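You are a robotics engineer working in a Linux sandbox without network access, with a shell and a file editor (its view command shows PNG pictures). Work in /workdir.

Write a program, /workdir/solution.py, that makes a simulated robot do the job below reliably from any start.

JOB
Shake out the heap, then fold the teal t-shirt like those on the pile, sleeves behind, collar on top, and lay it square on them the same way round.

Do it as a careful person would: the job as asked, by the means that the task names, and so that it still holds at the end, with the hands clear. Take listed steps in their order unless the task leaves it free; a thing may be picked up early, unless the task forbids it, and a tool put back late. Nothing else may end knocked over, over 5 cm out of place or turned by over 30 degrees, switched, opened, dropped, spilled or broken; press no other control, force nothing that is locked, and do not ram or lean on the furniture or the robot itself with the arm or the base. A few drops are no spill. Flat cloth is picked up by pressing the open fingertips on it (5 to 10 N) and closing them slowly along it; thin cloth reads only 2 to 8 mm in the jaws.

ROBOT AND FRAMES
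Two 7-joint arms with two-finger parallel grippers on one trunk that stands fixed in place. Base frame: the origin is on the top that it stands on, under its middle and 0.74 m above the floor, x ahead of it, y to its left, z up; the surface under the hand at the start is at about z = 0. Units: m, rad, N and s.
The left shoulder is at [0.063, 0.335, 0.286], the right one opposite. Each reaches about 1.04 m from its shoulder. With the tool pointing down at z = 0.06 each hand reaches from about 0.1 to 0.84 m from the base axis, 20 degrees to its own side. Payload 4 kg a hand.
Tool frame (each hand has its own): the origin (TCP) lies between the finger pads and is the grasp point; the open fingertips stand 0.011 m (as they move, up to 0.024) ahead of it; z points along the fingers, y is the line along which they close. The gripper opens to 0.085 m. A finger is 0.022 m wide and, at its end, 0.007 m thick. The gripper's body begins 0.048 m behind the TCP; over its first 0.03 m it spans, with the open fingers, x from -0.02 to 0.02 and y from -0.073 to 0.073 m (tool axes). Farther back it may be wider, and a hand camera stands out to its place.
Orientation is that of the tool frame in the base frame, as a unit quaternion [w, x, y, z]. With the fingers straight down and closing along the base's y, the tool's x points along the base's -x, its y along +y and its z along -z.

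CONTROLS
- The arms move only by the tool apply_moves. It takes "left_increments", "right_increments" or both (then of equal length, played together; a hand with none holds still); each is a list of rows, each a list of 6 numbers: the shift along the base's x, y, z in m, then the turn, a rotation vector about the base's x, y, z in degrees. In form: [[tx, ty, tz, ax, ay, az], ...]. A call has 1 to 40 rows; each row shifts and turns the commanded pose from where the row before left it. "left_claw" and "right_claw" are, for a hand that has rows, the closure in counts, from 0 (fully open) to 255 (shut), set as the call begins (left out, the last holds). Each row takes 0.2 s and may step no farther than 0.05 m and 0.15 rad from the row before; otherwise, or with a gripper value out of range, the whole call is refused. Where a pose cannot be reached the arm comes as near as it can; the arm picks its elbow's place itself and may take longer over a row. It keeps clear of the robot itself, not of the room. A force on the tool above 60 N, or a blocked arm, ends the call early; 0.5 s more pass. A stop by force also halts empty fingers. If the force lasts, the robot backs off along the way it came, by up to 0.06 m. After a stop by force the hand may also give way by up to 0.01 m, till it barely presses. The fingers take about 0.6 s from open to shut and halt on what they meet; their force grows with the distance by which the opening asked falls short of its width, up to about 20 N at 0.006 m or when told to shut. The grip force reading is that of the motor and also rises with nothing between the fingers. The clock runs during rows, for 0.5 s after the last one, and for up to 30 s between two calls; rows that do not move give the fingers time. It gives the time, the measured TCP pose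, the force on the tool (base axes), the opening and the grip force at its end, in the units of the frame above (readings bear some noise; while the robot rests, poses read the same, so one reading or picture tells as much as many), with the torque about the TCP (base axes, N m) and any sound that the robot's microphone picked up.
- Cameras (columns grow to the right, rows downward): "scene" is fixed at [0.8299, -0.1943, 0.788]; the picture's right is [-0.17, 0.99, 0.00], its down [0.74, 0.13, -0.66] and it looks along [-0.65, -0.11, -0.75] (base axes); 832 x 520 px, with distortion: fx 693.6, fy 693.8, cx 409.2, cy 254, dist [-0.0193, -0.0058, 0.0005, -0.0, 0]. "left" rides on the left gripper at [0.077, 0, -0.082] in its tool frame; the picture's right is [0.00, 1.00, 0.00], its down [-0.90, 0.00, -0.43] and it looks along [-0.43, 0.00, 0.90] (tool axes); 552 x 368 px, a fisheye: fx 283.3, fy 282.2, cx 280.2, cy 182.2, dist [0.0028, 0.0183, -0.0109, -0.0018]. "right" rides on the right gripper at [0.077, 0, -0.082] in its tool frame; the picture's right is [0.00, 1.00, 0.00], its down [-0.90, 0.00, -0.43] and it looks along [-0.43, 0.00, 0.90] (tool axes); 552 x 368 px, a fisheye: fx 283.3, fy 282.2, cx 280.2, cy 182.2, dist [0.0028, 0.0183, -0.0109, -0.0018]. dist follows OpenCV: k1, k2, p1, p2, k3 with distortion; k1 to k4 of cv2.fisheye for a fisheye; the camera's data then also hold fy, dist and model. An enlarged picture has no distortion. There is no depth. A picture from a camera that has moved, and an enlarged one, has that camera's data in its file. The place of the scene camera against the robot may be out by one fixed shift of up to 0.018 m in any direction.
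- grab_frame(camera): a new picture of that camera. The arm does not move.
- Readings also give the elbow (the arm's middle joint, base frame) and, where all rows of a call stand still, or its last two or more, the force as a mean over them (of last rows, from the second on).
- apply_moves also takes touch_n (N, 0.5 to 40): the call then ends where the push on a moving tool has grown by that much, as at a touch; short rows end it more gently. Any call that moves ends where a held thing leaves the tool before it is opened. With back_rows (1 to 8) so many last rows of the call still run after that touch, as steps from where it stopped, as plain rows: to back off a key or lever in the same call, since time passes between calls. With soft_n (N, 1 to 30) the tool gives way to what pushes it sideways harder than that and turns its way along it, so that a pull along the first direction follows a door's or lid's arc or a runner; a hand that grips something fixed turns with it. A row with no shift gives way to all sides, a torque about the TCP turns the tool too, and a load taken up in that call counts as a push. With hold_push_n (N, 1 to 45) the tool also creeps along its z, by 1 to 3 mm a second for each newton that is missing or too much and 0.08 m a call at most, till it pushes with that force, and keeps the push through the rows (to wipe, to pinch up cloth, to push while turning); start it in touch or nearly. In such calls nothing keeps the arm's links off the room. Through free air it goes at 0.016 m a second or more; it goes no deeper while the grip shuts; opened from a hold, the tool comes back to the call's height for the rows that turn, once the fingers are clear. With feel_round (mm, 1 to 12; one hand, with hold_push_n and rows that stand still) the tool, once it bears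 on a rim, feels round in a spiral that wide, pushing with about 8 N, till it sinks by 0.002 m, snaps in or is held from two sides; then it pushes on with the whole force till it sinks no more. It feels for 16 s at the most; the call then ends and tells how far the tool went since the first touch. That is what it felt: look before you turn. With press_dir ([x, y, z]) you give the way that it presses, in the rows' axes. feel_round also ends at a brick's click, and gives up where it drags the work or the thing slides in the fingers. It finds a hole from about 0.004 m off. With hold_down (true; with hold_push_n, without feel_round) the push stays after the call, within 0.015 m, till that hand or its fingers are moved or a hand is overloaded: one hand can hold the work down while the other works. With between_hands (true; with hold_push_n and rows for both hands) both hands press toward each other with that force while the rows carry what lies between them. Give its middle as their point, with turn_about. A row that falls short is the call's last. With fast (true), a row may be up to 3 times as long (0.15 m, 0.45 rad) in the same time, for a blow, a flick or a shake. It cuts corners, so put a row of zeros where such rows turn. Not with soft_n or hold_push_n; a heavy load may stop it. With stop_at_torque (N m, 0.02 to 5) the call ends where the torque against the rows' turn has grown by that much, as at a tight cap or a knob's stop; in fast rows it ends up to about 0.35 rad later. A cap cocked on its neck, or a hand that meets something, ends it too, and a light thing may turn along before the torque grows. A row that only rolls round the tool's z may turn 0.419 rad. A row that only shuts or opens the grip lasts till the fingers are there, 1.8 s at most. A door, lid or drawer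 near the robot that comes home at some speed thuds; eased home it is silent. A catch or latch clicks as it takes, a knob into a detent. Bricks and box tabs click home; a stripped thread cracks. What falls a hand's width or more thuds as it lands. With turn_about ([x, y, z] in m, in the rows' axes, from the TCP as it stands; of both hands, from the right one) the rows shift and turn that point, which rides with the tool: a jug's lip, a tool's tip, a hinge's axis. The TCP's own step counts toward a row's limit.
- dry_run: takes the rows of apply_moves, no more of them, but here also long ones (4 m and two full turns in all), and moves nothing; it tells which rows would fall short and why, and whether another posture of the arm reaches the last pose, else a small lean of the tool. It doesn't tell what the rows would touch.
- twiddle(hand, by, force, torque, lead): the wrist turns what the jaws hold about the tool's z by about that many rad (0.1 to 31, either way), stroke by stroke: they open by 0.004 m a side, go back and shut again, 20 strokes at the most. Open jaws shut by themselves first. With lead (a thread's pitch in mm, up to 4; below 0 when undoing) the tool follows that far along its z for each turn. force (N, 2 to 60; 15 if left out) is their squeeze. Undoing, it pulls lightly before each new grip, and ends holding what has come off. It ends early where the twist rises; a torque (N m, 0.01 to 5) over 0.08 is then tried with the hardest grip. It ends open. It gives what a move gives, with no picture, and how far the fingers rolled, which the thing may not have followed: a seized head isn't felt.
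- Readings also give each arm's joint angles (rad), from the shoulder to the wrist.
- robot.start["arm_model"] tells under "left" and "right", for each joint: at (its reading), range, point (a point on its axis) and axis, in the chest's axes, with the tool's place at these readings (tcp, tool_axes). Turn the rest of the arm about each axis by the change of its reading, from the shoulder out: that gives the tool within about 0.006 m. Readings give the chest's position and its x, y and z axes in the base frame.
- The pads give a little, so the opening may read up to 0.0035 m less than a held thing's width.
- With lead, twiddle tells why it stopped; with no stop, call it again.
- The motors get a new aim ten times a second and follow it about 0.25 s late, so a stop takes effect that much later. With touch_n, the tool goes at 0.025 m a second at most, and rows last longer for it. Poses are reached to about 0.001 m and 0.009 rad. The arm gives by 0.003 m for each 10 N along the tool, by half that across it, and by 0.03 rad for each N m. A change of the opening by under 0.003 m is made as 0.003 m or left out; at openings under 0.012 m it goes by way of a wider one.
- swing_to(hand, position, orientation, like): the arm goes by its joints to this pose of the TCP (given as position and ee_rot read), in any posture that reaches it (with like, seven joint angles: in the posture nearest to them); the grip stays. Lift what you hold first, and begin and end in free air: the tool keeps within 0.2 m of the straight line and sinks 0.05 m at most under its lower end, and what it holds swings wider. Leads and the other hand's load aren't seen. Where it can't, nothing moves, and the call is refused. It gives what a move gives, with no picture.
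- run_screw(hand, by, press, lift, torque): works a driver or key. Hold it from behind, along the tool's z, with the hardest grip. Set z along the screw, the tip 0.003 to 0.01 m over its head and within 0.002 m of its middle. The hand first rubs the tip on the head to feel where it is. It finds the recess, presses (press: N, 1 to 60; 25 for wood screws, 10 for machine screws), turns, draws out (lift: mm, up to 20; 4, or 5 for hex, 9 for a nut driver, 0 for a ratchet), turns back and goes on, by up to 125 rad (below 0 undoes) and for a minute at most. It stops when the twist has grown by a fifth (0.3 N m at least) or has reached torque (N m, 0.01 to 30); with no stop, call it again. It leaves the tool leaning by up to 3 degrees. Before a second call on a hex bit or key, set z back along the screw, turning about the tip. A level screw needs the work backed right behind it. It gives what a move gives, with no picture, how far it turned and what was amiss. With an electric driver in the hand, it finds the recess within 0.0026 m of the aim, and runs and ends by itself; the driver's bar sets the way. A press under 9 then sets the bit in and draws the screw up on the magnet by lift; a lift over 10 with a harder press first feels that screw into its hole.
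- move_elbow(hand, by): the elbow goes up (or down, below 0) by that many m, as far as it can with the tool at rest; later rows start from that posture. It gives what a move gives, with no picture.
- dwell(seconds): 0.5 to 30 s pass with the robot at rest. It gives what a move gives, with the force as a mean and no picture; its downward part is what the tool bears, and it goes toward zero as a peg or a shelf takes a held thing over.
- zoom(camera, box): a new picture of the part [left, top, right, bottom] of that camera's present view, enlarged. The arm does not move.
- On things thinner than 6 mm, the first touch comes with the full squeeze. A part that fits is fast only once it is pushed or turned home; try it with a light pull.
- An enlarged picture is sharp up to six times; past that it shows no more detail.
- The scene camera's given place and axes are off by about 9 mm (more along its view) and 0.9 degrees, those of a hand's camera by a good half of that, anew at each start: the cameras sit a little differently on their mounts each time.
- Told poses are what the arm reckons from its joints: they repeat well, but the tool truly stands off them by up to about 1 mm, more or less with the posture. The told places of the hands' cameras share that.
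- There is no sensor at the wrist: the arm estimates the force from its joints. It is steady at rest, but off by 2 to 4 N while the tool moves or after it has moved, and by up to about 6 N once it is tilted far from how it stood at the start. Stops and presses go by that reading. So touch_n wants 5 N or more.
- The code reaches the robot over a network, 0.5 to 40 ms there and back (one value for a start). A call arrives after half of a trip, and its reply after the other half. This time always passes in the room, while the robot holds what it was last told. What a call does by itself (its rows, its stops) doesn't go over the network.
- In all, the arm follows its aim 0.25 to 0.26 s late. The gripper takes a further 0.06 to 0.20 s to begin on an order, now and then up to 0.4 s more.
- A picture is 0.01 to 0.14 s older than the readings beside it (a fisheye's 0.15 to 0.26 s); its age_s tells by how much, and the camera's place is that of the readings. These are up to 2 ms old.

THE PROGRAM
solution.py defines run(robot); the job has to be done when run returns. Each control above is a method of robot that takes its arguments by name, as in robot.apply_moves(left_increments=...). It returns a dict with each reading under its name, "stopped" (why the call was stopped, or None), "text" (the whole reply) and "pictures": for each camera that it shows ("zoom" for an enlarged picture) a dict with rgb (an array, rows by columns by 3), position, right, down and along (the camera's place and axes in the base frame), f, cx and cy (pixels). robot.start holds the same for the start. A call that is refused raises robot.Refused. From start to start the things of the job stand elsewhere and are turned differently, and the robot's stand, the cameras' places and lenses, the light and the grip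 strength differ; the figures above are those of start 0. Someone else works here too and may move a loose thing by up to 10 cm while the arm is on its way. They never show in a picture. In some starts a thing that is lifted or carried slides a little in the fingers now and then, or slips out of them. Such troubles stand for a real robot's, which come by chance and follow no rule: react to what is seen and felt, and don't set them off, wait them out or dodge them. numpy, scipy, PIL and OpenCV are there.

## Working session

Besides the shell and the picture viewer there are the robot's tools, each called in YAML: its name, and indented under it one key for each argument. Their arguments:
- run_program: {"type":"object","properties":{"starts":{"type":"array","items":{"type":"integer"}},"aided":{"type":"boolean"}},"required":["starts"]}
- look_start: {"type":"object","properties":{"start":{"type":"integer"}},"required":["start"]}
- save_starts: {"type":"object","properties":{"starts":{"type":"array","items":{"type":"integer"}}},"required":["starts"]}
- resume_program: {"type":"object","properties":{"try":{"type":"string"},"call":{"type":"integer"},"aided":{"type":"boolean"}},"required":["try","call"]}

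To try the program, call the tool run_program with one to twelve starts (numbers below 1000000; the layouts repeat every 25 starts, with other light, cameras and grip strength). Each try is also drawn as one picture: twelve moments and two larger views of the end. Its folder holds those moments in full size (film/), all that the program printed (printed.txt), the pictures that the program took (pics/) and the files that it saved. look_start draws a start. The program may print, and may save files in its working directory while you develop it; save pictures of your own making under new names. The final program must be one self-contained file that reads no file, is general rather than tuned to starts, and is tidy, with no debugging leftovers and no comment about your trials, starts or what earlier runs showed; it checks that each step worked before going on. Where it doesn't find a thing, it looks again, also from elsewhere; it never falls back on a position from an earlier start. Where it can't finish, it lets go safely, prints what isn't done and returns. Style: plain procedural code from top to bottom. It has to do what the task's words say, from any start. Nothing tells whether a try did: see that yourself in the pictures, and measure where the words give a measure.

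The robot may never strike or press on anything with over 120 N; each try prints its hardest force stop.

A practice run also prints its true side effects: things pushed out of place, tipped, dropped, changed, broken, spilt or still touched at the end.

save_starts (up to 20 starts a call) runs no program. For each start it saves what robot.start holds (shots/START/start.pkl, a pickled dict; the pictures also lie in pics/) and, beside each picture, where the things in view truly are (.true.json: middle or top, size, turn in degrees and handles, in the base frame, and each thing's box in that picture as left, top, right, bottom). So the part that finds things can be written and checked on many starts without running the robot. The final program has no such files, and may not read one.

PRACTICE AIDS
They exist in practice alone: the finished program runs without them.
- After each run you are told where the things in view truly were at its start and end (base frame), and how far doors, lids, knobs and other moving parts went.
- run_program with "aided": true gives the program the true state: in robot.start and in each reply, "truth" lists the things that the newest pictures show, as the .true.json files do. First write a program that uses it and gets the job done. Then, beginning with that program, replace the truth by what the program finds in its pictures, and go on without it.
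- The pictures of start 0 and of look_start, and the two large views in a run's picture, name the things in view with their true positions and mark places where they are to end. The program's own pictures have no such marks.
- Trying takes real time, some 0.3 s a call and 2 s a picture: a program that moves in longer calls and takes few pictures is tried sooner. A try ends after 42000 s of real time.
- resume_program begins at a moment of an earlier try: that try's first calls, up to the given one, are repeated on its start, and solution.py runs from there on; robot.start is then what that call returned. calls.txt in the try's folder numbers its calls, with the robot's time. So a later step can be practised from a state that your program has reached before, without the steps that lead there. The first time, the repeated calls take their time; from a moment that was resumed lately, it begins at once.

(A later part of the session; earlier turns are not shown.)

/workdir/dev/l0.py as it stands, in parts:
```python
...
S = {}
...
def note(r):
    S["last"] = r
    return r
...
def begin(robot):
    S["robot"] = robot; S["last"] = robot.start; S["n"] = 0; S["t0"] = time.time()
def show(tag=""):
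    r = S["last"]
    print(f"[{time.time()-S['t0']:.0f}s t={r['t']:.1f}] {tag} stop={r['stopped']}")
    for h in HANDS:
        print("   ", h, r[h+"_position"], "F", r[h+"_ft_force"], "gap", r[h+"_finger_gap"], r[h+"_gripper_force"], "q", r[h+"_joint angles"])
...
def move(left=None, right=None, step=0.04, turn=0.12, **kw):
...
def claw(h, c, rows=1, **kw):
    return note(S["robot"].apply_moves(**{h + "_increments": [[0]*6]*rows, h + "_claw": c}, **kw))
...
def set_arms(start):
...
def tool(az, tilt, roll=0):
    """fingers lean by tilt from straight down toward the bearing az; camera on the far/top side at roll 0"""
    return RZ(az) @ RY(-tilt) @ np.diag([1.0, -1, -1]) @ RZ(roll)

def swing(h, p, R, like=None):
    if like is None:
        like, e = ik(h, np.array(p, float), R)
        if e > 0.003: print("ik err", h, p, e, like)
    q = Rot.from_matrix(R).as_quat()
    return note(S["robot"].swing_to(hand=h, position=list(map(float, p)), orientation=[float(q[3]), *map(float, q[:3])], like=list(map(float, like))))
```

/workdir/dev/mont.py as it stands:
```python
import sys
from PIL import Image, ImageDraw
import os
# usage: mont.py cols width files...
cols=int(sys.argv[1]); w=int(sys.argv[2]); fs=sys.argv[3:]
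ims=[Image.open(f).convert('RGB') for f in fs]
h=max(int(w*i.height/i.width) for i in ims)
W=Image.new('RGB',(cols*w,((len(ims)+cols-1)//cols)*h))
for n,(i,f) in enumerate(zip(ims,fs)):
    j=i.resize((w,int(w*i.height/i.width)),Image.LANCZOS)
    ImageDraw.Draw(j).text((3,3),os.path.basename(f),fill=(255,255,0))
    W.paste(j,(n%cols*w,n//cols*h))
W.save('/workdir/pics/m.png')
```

run_program:
  starts: [0,1,4]
  aided: true

```text
start 0: the program ran to its end; ended at 27 s after 14 calls; force stops 0; side effects: staff tee is still touched; picture: runs/005_start0/film.png
truly, at the start (base frame, m): teal t-shirt middle [0.36, -0.294, 0.041], its own corners (two of the hem, then the upper outer ends) [[0.347, -0.199, 0.009], [0.382, -0.302, 0.001], [0.253, -0.208, 0.008], [0.424, -0.218, 0.001]], the middle of its top edge [0.325, -0.4, 0.004], 12% lying open; folded teal t-shirt middle [0.367, 0.128, 0.029], turned 93.0 degrees; folded teal t-shirt middle [0.352, 0.12, 0.009], turned 90.0 degrees
truly, at the end (base frame, m): teal t-shirt middle [0.437, -0.305, 0.6], its own corners (two of the hem, then the upper outer ends) [[0.519, -0.276, 0.258], [0.421, -0.343, 0.487], [0.429, -0.305, 0.994], [0.478, -0.37, 0.331]], the middle of its top edge [0.345, -0.3, 0.658], 7% lying open
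141, 0.503, -0.468, 2.531, 0.939, 0.269, -3.049]
[40s t=11.4] down stop=None
    left [0.4197, 0.2001, 0.5998] F [0.2, -2.8, -1.0] gap 0.0851 0.0 q [-0.365, -0.159, 0.175, 1.883, -1.37, 1.555, 1.73]
    right [0.2594, -0.2189, 0.037] F [-2.0, -0.5, 0.9] gap 0.0851 0.2 q [0.211, 0.518, -0.379, 2.536, 0.977, 0.218, -3.081]
[64s t=13.2] shut stop=None
    left [0.4197, 0.2001, 0.5998] F [0.2, -2.8, -1.0] gap 0.0851 0.0 q [-0.365, -0.159, 0.175, 1.883, -1.37, 1.555, 1.73]
    right [0.2593, -0.219, 0.0372] F [-2.3, 0.1, 2.0] gap 0.0032 20.0 q [0.194, 0.524, -0.401, 2.529, 0.958, 0.236, -3.061]
[118s t=17.0] lift stop=None
    left [0.4197, 0.2001, 0.5998] F [0.5, -3.0, -0.6] gap 0.0851 0.0 q [-0.365, -0.159, 0.175, 1.883, -1.37, 1.555, 1.73]
    right [0.3795, -0.3003, 0.5003] F [-0.3, -0.9, 1.0] gap 0.0032 19.6 q [0.126, -0.325, -0.023, 1.623, 0.066, 1.328, -0.148]
    T {'name': 'teal t-shirt', 'centre': [0.402, -0.268, 0.136], 'corners': [[0.489, -0.196, 0.113], [0.307, -0.217, 0.037], [0.286, -0.337, 0.058], [0.44, -0.354, 0.075]], 'top_z': 0.499, 'own_corners': [[0.347, -0.197, 0.009], [0.377, -0.307, 0.001], [0.39, -0.304, 0.47], [0.424, -0.218, 0.001]], 'lies_open': 0.09, 'neck': [0.301, -0.325, 0.135]}
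[149s t=20.5] lift stop=None
    left [0.4197, 0.2001, 0.5997] F [0.6, -2.9, -0.6] gap 0.0851 0.2 q [-0.365, -0.159, 0.175, 1.883, -1.37, 1.555, 1.73]
    right [0.4014, -0.3, 0.9985] F [1.0, -1.1, -0.4] gap 0.0032 20.1 q [0.04, -0.258, -0.138, 0.738, 0.213, 1.011, -0.134]
    T {'name': 'teal t-shirt', 'centre': [0.437, -0.306, 0.601], 'corners': [[0.531, -0.286, 0.28], [0.391, -0.221, 0.439], [0.324, -0.309, 0.586], [0.473, -0.384, 0.351]], 'top_z': 1.022, 'own_corners': [[0.527, -0.308, 0.262], [0.417, -0.339, 0.486], [0.429, -0.305, 0.993], [0.462, -0.378, 0.333]], 'lies_open': 0.07, 'neck': [0.344, -0.289, 0.659]}
[201s t=27.2] shake stop=None
    left [0.4197, 0.2001, 0.5998] F [0.3, -2.5, -0.1] gap 0.0851 0.0 q [-0.365, -0.159, 0.175, 1.883, -1.37, 1.555, 1.73]
    right [0.401, -0.3004, 0.9995] F [0.3, 0.8, -2.6] gap 0.0032 19.8 q [0.049, -0.255, -0.134, 0.731, 0.22, 1.016, -0.136]
    T {'name': 'teal t-shirt', 'centre': [0.437, -0.305, 0.6], 'corners': [[0.514, -0.254, 0.278], [0.384, -0.226, 0.438], [0.328, -0.32, 0.585], [0.489, -0.374, 0.35]], 'top_z': 1.023, 'own_corners': [[0.519, -0.275, 0.259], [0.421, -0.343, 0.487], [0.429, -0.305, 0.994], [0.477, -0.37, 0.331]], 'lies_open': 0.07, 'neck': [0.345, -0.3, 0.658]}
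wall 3115.2783603668213

start 1: the program ran to its end; ended at 29 s after 14 calls; force stops 0; side effects: staff tee is still touched; picture: runs/005_start1/film.png
truly, at the start (base frame, m): teal t-shirt middle [0.36, -0.294, 0.041], its own corners (two of the hem, then the upper outer ends) [[0.347, -0.199, 0.009], [0.382, -0.302, 0.001], [0.253, -0.208, 0.008], [0.424, -0.218, 0.001]], the middle of its top edge [0.325, -0.4, 0.004], 12% lying open; folded teal t-shirt middle [0.361, 0.111, 0.029], turned 91.0 degrees; folded teal t-shirt middle [0.344, 0.106, 0.009], turned 88.0 degrees
truly, at the end (base frame, m): teal t-shirt middle [0.45, -0.292, 0.837], its own corners (two of the hem, then the upper outer ends) [[0.414, -0.268, 0.63], [0.472, -0.282, 0.755], [0.463, -0.305, 0.714], [0.449, -0.224, 0.641]], the middle of its top edge [0.477, -0.403, 0.766], 8% lying open
gap 0.0852 0.1 q [-0.016, 0.264, -0.01, 2.269, 0.002, 0.609, 0.005]
[22s t=14.9] down stop=None
    left [0.4201, 0.2002, 0.6] F [-1.0, 1.6, 0.3] gap 0.0852 0.0 q [-0.325, -0.164, 0.204, 1.88, -1.36, 1.541, 1.719]
    right [0.3502, -0.33, 0.1049] F [0.8, 0.6, 1.3] gap 0.0852 0.1 q [-0.014, 0.318, -0.009, 2.295, 0.002, 0.529, 0.005]
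[63s t=17.7] shut stop=None
    left [0.4201, 0.2002, 0.5999] F [-1.0, 1.4, 0.3] gap 0.0852 0.0 q [-0.325, -0.164, 0.204, 1.88, -1.36, 1.541, 1.719]
    right [0.3502, -0.3301, 0.1051] F [0.9, 0.6, 1.2] gap 0.0041 36.8 q [-0.016, 0.316, -0.009, 2.295, 0.002, 0.529, 0.005]
[98s t=19.9] lift stop=None
    left [0.4201, 0.2002, 0.6] F [-1.1, 1.3, 0.4] gap 0.0852 0.2 q [-0.325, -0.164, 0.204, 1.88, -1.36, 1.541, 1.719]
    right [0.3795, -0.2995, 0.5002] F [-2.6, 1.8, -1.3] gap 0.0041 36.8 q [0.03, -0.323, -0.077, 1.621, 0.03, 1.328, -0.106]
    T {'name': 'teal t-shirt', 'centre': [0.409, -0.297, 0.305], 'corners': [[0.529, -0.26, 0.169], [0.347, -0.2, 0.213], [0.326, -0.348, 0.218], [0.461, -0.418, 0.238]], 'top_z': 0.522, 'own_corners': [[0.347, -0.261, 0.117], [0.422, -0.299, 0.216], [0.406, -0.334, 0.175], [0.415, -0.218, 0.108]], 'lies_open': 0.1, 'neck': [0.453, -0.418, 0.23]}
[136s t=22.8] lift stop=None
    left [0.42, 0.2002, 0.6001] F [-1.0, 1.2, 0.4] gap 0.0852 0.1 q [-0.325, -0.164, 0.204, 1.88, -1.36, 1.541, 1.719]
    right [0.4003, -0.2997, 0.9997] F [-2.6, 3.3, 0.7] gap 0.0041 36.2 q [-0.028, -0.26, -0.14, 0.731, 0.129, 1.011, -0.098]
    T {'name': 'teal t-shirt', 'centre': [0.455, -0.292, 0.84], 'corners': [[0.575, -0.241, 0.723], [0.378, -0.223, 0.738], [0.358, -0.293, 0.69], [0.491, -0.404, 0.779]], 'top_z': 1.037, 'own_corners': [[0.422, -0.265, 0.634], [0.48, -0.283, 0.758], [0.468, -0.31, 0.716], [0.463, -0.224, 0.646]], 'lies_open': 0.08, 'neck': [0.485, -0.402, 0.77]}
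[200s t=28.9] shake stop=None
    left [0.42, 0.2001, 0.6] F [-1.5, 1.1, 0.2] gap 0.0852 0.1 q [-0.325, -0.164, 0.204, 1.88, -1.36, 1.541, 1.719]
    right [0.4015, -0.2996, 0.9991] F [-2.6, 1.2, 1.6] gap 0.0041 36.3 q [-0.038, -0.258, -0.143, 0.731, 0.119, 1.012, -0.094]
    T {'name': 'teal t-shirt', 'centre': [0.449, -0.292, 0.837], 'corners': [[0.563, -0.244, 0.713], [0.367, -0.222, 0.738], [0.346, -0.293, 0.691], [0.484, -0.405, 0.774]], 'top_z': 1.036, 'own_corners': [[0.413, -0.267, 0.63], [0.472, -0.282, 0.755], [0.462, -0.305, 0.714], [0.448, -0.223, 0.641]], 'lies_open': 0.08, 'neck': [0.476, -0.403, 0.766]}
wall 3114.8431367874146

start 4: the program ran to its end; ended at 26 s after 14 calls; force stops 0; side effects: none; picture: runs/005_start4/film.png
truly, at the start (base frame, m): teal t-shirt middle [0.36, -0.294, 0.041], its own corners (two of the hem, then the upper outer ends) [[0.347, -0.199, 0.009], [0.382, -0.302, 0.001], [0.253, -0.208, 0.008], [0.424, -0.218, 0.001]], the middle of its top edge [0.325, -0.4, 0.004], 12% lying open; folded teal t-shirt middle [0.366, 0.117, 0.029], turned 91.0 degrees; folded teal t-shirt middle [0.349, 0.112, 0.009], turned 89.0 degrees
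truly, at the end (base frame, m): teal t-shirt middle [0.351, -0.295, 0.036], its own corners (two of the hem, then the upper outer ends) [[0.348, -0.196, 0.009], [0.377, -0.301, 0.001], [0.244, -0.198, 0.007], [0.428, -0.22, 0.001]], the middle of its top edge [0.3, -0.404, 0.008], 13% lying open
2002, 0.5998] F [0.7, -0.9, -0.9] gap 0.0853 0.1 q [-0.307, -0.159, 0.222, 1.88, -1.361, 1.545, 1.724]
    right [0.3346, -0.3903, 0.0173] F [2.2, -0.6, 13.4] gap 0.0865 1.3 q [-0.232, 0.579, -0.002, 2.423, -0.061, 0.119, -1.283]
[90s t=14.1] shut stop=None
    left [0.4199, 0.2004, 0.5999] F [0.7, -0.9, -0.9] gap 0.0853 0.2 q [-0.307, -0.159, 0.222, 1.88, -1.361, 1.545, 1.724]
    right [0.3293, -0.3894, 0.0228] F [-3.1, -1.0, 32.8] gap 0.0548 14.1 q [-0.222, 0.564, 0.01, 2.402, -0.061, 0.19, -1.279]
[113s t=15.5] lift stop=stopped in row 5 (right hand): the held thing left the tool; the commanded pose is now the measured one
    left [0.4201, 0.2001, 0.5997] F [0.4, -0.3, -1.5] gap 0.0853 0.0 q [-0.307, -0.159, 0.222, 1.88, -1.361, 1.545, 1.724]
    right [0.3497, -0.356, 0.1954] F [0.3, -0.6, -0.5] gap 0.0 17.2 q [0.08, -0.019, 0.065, 2.32, 0.173, 0.646, -1.122]
    T {'name': 'teal t-shirt', 'centre': [0.351, -0.294, 0.036], 'corners': [[0.435, -0.368, 0.055], [0.428, -0.195, 0.008], [0.222, -0.208, 0.009], [0.238, -0.38, 0.002]], 'top_z': 0.112, 'own_corners': [[0.348, -0.196, 0.009], [0.377, -0.301, 0.001], [0.244, -0.198, 0.007], [0.428, -0.22, 0.001]], 'lies_open': 0.13, 'neck': [0.3, -0.404, 0.008]}
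[130s t=19.6] lift stop=None
    left [0.42, 0.2001, 0.5998] F [0.3, -0.4, -1.3] gap 0.0853 0.0 q [-0.307, -0.161, 0.222, 1.88, -1.361, 1.545, 1.724]
    right [0.4004, -0.2997, 0.9994] F [-2.3, -0.5, -1.9] gap 0.0 17.0 q [0.436, -0.244, -0.059, 0.723, 0.565, 1.077, -0.265]
    T {'name': 'teal t-shirt', 'centre': [0.351, -0.295, 0.036], 'corners': [[0.435, -0.369, 0.055], [0.428, -0.195, 0.008], [0.222, -0.208, 0.009], [0.238, -0.38, 0.002]], 'top_z': 0.112, 'own_corners': [[0.348, -0.196, 0.009], [0.377, -0.301, 0.001], [0.244, -0.198, 0.007], [0.428, -0.22, 0.001]], 'lies_open': 0.13, 'neck': [0.3, -0.404, 0.008]}
[137s t=25.8] shake stop=None
    left [0.4201, 0.2001, 0.5997] F [0.5, -0.9, -2.1] gap 0.0853 0.0 q [-0.307, -0.159, 0.222, 1.88, -1.361, 1.545, 1.724]
    right [0.4008, -0.3, 0.9997] F [-2.1, 0.1, -1.8] gap 0.0 17.6 q [0.442, -0.243, -0.058, 0.719, 0.571, 1.079, -0.267]
    T {'name': 'teal t-shirt', 'centre': [0.351, -0.295, 0.036], 'corners': [[0.435, -0.369, 0.055], [0.428, -0.195, 0.008], [0.222, -0.208, 0.009], [0.238, -0.38, 0.002]], 'top_z': 0.112, 'own_corners': [[0.348, -0.196, 0.009], [0.377, -0.301, 0.001], [0.244, -0.198, 0.007], [0.428, -0.22, 0.001]], 'lies_open': 0.13, 'neck': [0.3, -0.404, 0.008]}
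wall 3050.673848390579
```

```bash
cd /workdir; grep -h -E "^\[|wall|ik err" runs/005_*/printed.txt | cut -c1-150; python3 dev/mont.py 4 480 $(ls runs/005_start0/pics/*.png runs/005_start1/pics/*.png | grep -v 000_)
```

```text
wall 2911.9081761837006
[3s t=5.0] swing l stop=None
[4s t=7.3] swing r stop=None
[28s t=10.5] down stop=None
[40s t=11.4] down stop=None
[64s t=13.2] shut stop=None
[118s t=17.0] lift stop=None
[149s t=20.5] lift stop=None
[201s t=27.2] shake stop=None
wall 3115.2783603668213
wall 2911.4701755046844
[3s t=4.5] swing l stop=None
[8s t=12.7] swing r stop=None
[12s t=14.0] down stop=None
[22s t=14.9] down stop=None
[63s t=17.7] shut stop=None
[98s t=19.9] lift stop=None
[136s t=22.8] lift stop=None
[200s t=28.9] shake stop=None
wall 3114.8431367874146
wall 2911.9080669879913
[3s t=4.6] swing l stop=None
[5s t=8.5] swing r stop=None
[16s t=10.2] down stop=None
[30s t=11.2] down stop=None
[90s t=14.1] shut stop=None
[113s t=15.5] lift stop=stopped in row 5 (right hand): the held thing left the tool; the commanded pose is now the measured one
[130s t=19.6] lift stop=None
[137s t=25.8] shake stop=None
wall 3050.673848390579
```

View /workdir/pics/m.png

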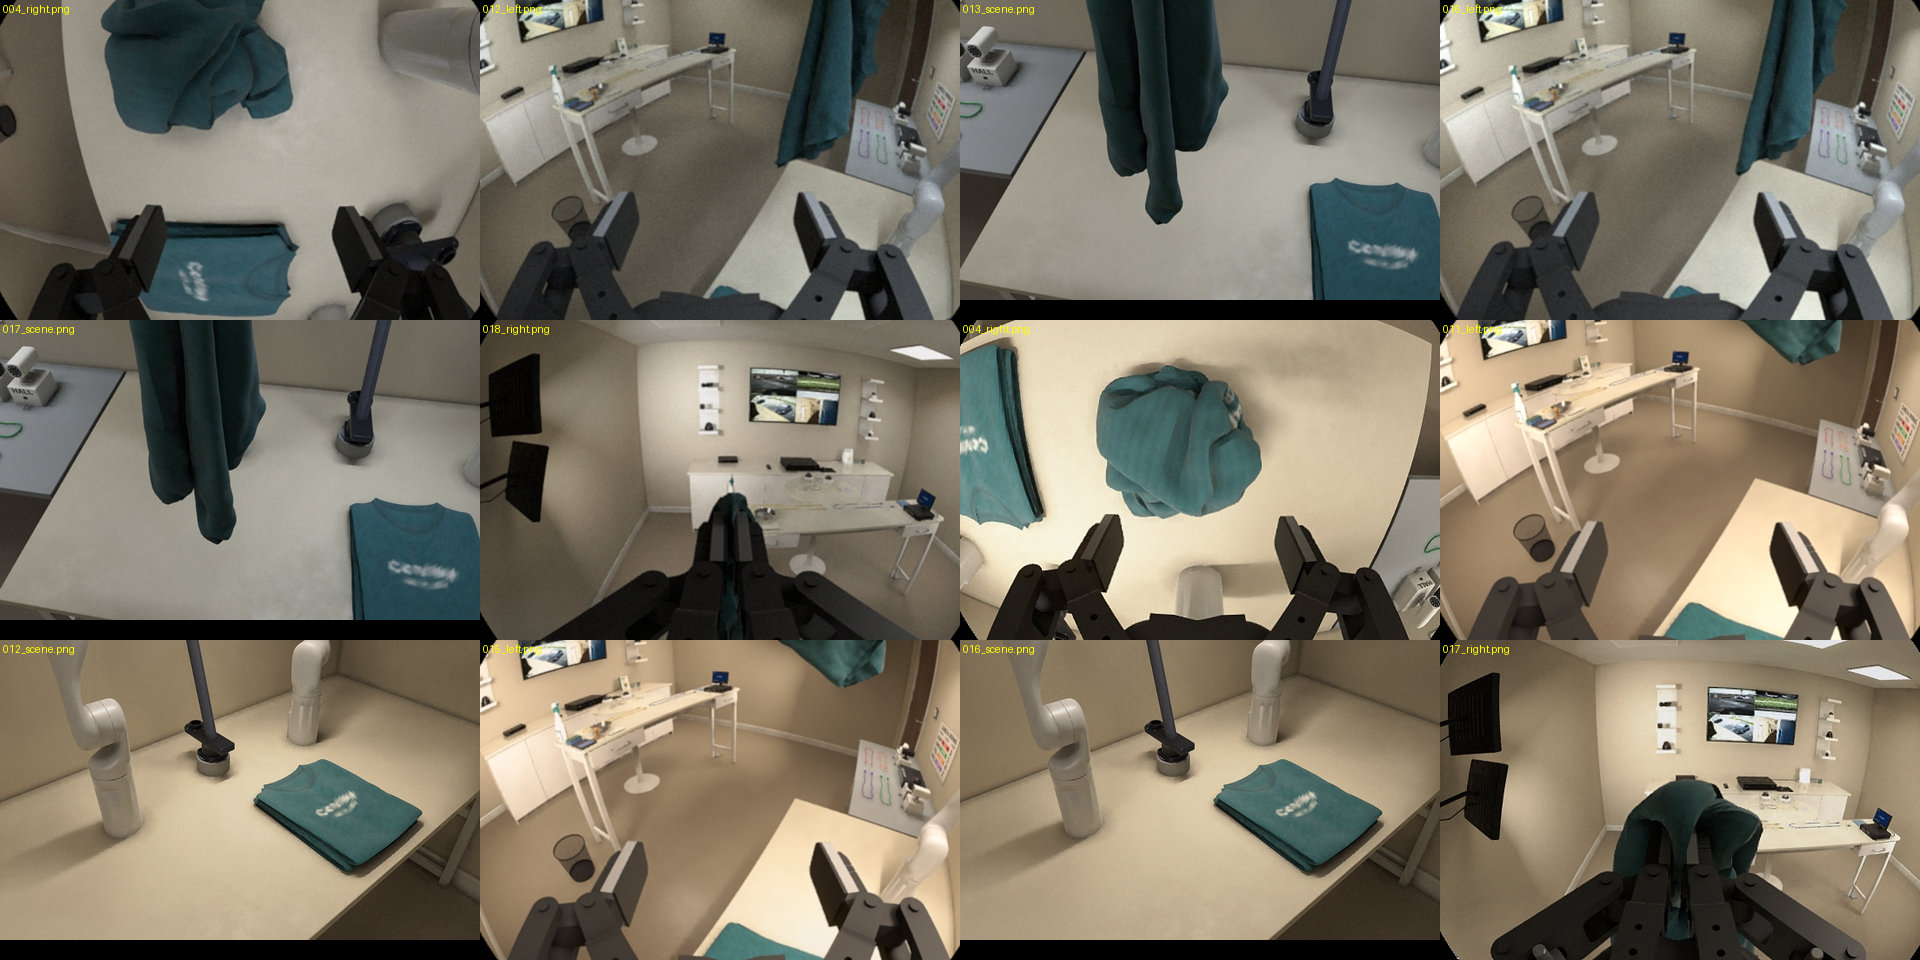

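```bash
cd /workdir && cat > dev/e3.py <<'E'
def corners(cam="left"):
    r = S["robot"].grab_frame(camera=cam)
    for t in r["truth"]:
        if t["name"] == "teal t-shirt":
            print("    T", t["own_corners"], t["neck"], t["lies_open"], t["top_z"])
            return np.array(t["own_corners"])
def run(robot):
    begin(robot); set_arms(robot.start)
    st = int(os.getcwd().split("start")[-1]); print("wall", time.time() % 10000)
    k, L, mode = {0: (0, 0.70, 0), 1: (0, 0.70, 1), 4: (3, 0.62, 0), 5: (3, 0.62, 1), 7: (1, 0.46, 0), 8: (1, 0.46, 1), 9: (0, 0.70, 2), 10: (1, 0.46, 2)}[st]
    g = [0.255, -0.22, 0.028]
    swing("left", [0.42, 0.05, 0.45], tool(-80, 95)); show("swing l")
    swing("right", [g[0] + 0.03, g[1], 0.2], tool(90, -10, 0)); show("swing r")
    move(right=(g, None), step=0.03); show("down")
    claw("right", 255); show("shut")
    move(right=([0.36, -0.3, 0.5], tool(30, 30, 0)), step=0.05, turn=0.15); show("lift")
    move(right=([0.36, -0.27, 1.0], tool(30, 95, 0)), step=0.05, turn=0.15); show("lift")
    note(robot.dwell(seconds=1))
    c = corners()
    t = c[k] + [0, 0, 0.02]
    R = tool(-80, 90)
    move(left=(t - 0.14 * R[:, 2], R), step=0.05); show("pre")
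    c = corners(); t = c[k] + [0, 0, 0.02]
    move(left=(t + 0.01 * R[:, 2], R), step=0.03); show("in")
    corners()
    claw("left", 255); show("shut")
    corners()
    yc = -0.36
    x0 = [0.66, 0.53, 0.2][mode]
    xs = max(x0, 0.3)
    move(left=([xs, yc + L / 2 - 0.05, 0.62], tool(-45, 65)), right=([xs, yc - L / 2 + 0.05, 0.62], tool(10, 65)), step=0.05, turn=0.15); show("two")
    for i in range(2):
        note(robot.apply_moves(left_increments=[[0, 0.025, 0, 0, 0, 0]], right_increments=[[0, -0.025, 0, 0, 0, 0]])); show("stretch")
    corners("scene")
    if mode == 0:
        move(left=([0.62, yc + L / 2, 0.08], tool(-45, 30)), right=([0.62, yc - L / 2, 0.08], tool(10, 30)), step=0.05, turn=0.15); show("edge")
        corners("scene")
    if mode == 1:
        move(left=([x0, yc + L / 2, 0.42], tool(-45, 45)), right=([x0, yc - L / 2, 0.42], tool(10, 45)), step=0.05, turn=0.15); show("edge")
        corners("scene")
    if mode == 2:
        move(left=([x0, yc + L / 2, 0.42], tool(-45, 20)), right=([x0, yc - L / 2, 0.42], tool(10, 20)), step=0.05, turn=0.15); show("edge")
        corners("scene")
    x1 = 0.55 if mode == 2 else 0.16
    move(left=([x1, yc + L / 2, 0.06], tool(-80, 15)), right=([x1, yc - L / 2, 0.04], tool(20, 10)), step=0.04, turn=0.15); show("laid")
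    note(robot.apply_moves(left_increments=[[0]*6], right_increments=[[0]*6], left_claw=120, right_claw=120))
    move(left=([x1+0.02, yc + L / 2, 0.2], None), right=([x1, yc - L / 2, 0.2], None), step=0.05)
    move(left=([0.35, 0.15, 0.4], tool(-60, 30)), right=([0.36, -0.42, 0.52], tool(0, 20)), step=0.05, turn=0.15, right_claw=0, left_claw=0); show("look")
    corners("right"); corners("scene")
    print("wall", time.time() % 10000)
E
cat dev/l0.py dev/e3.py > solution.py
```

```text
(no output)
```

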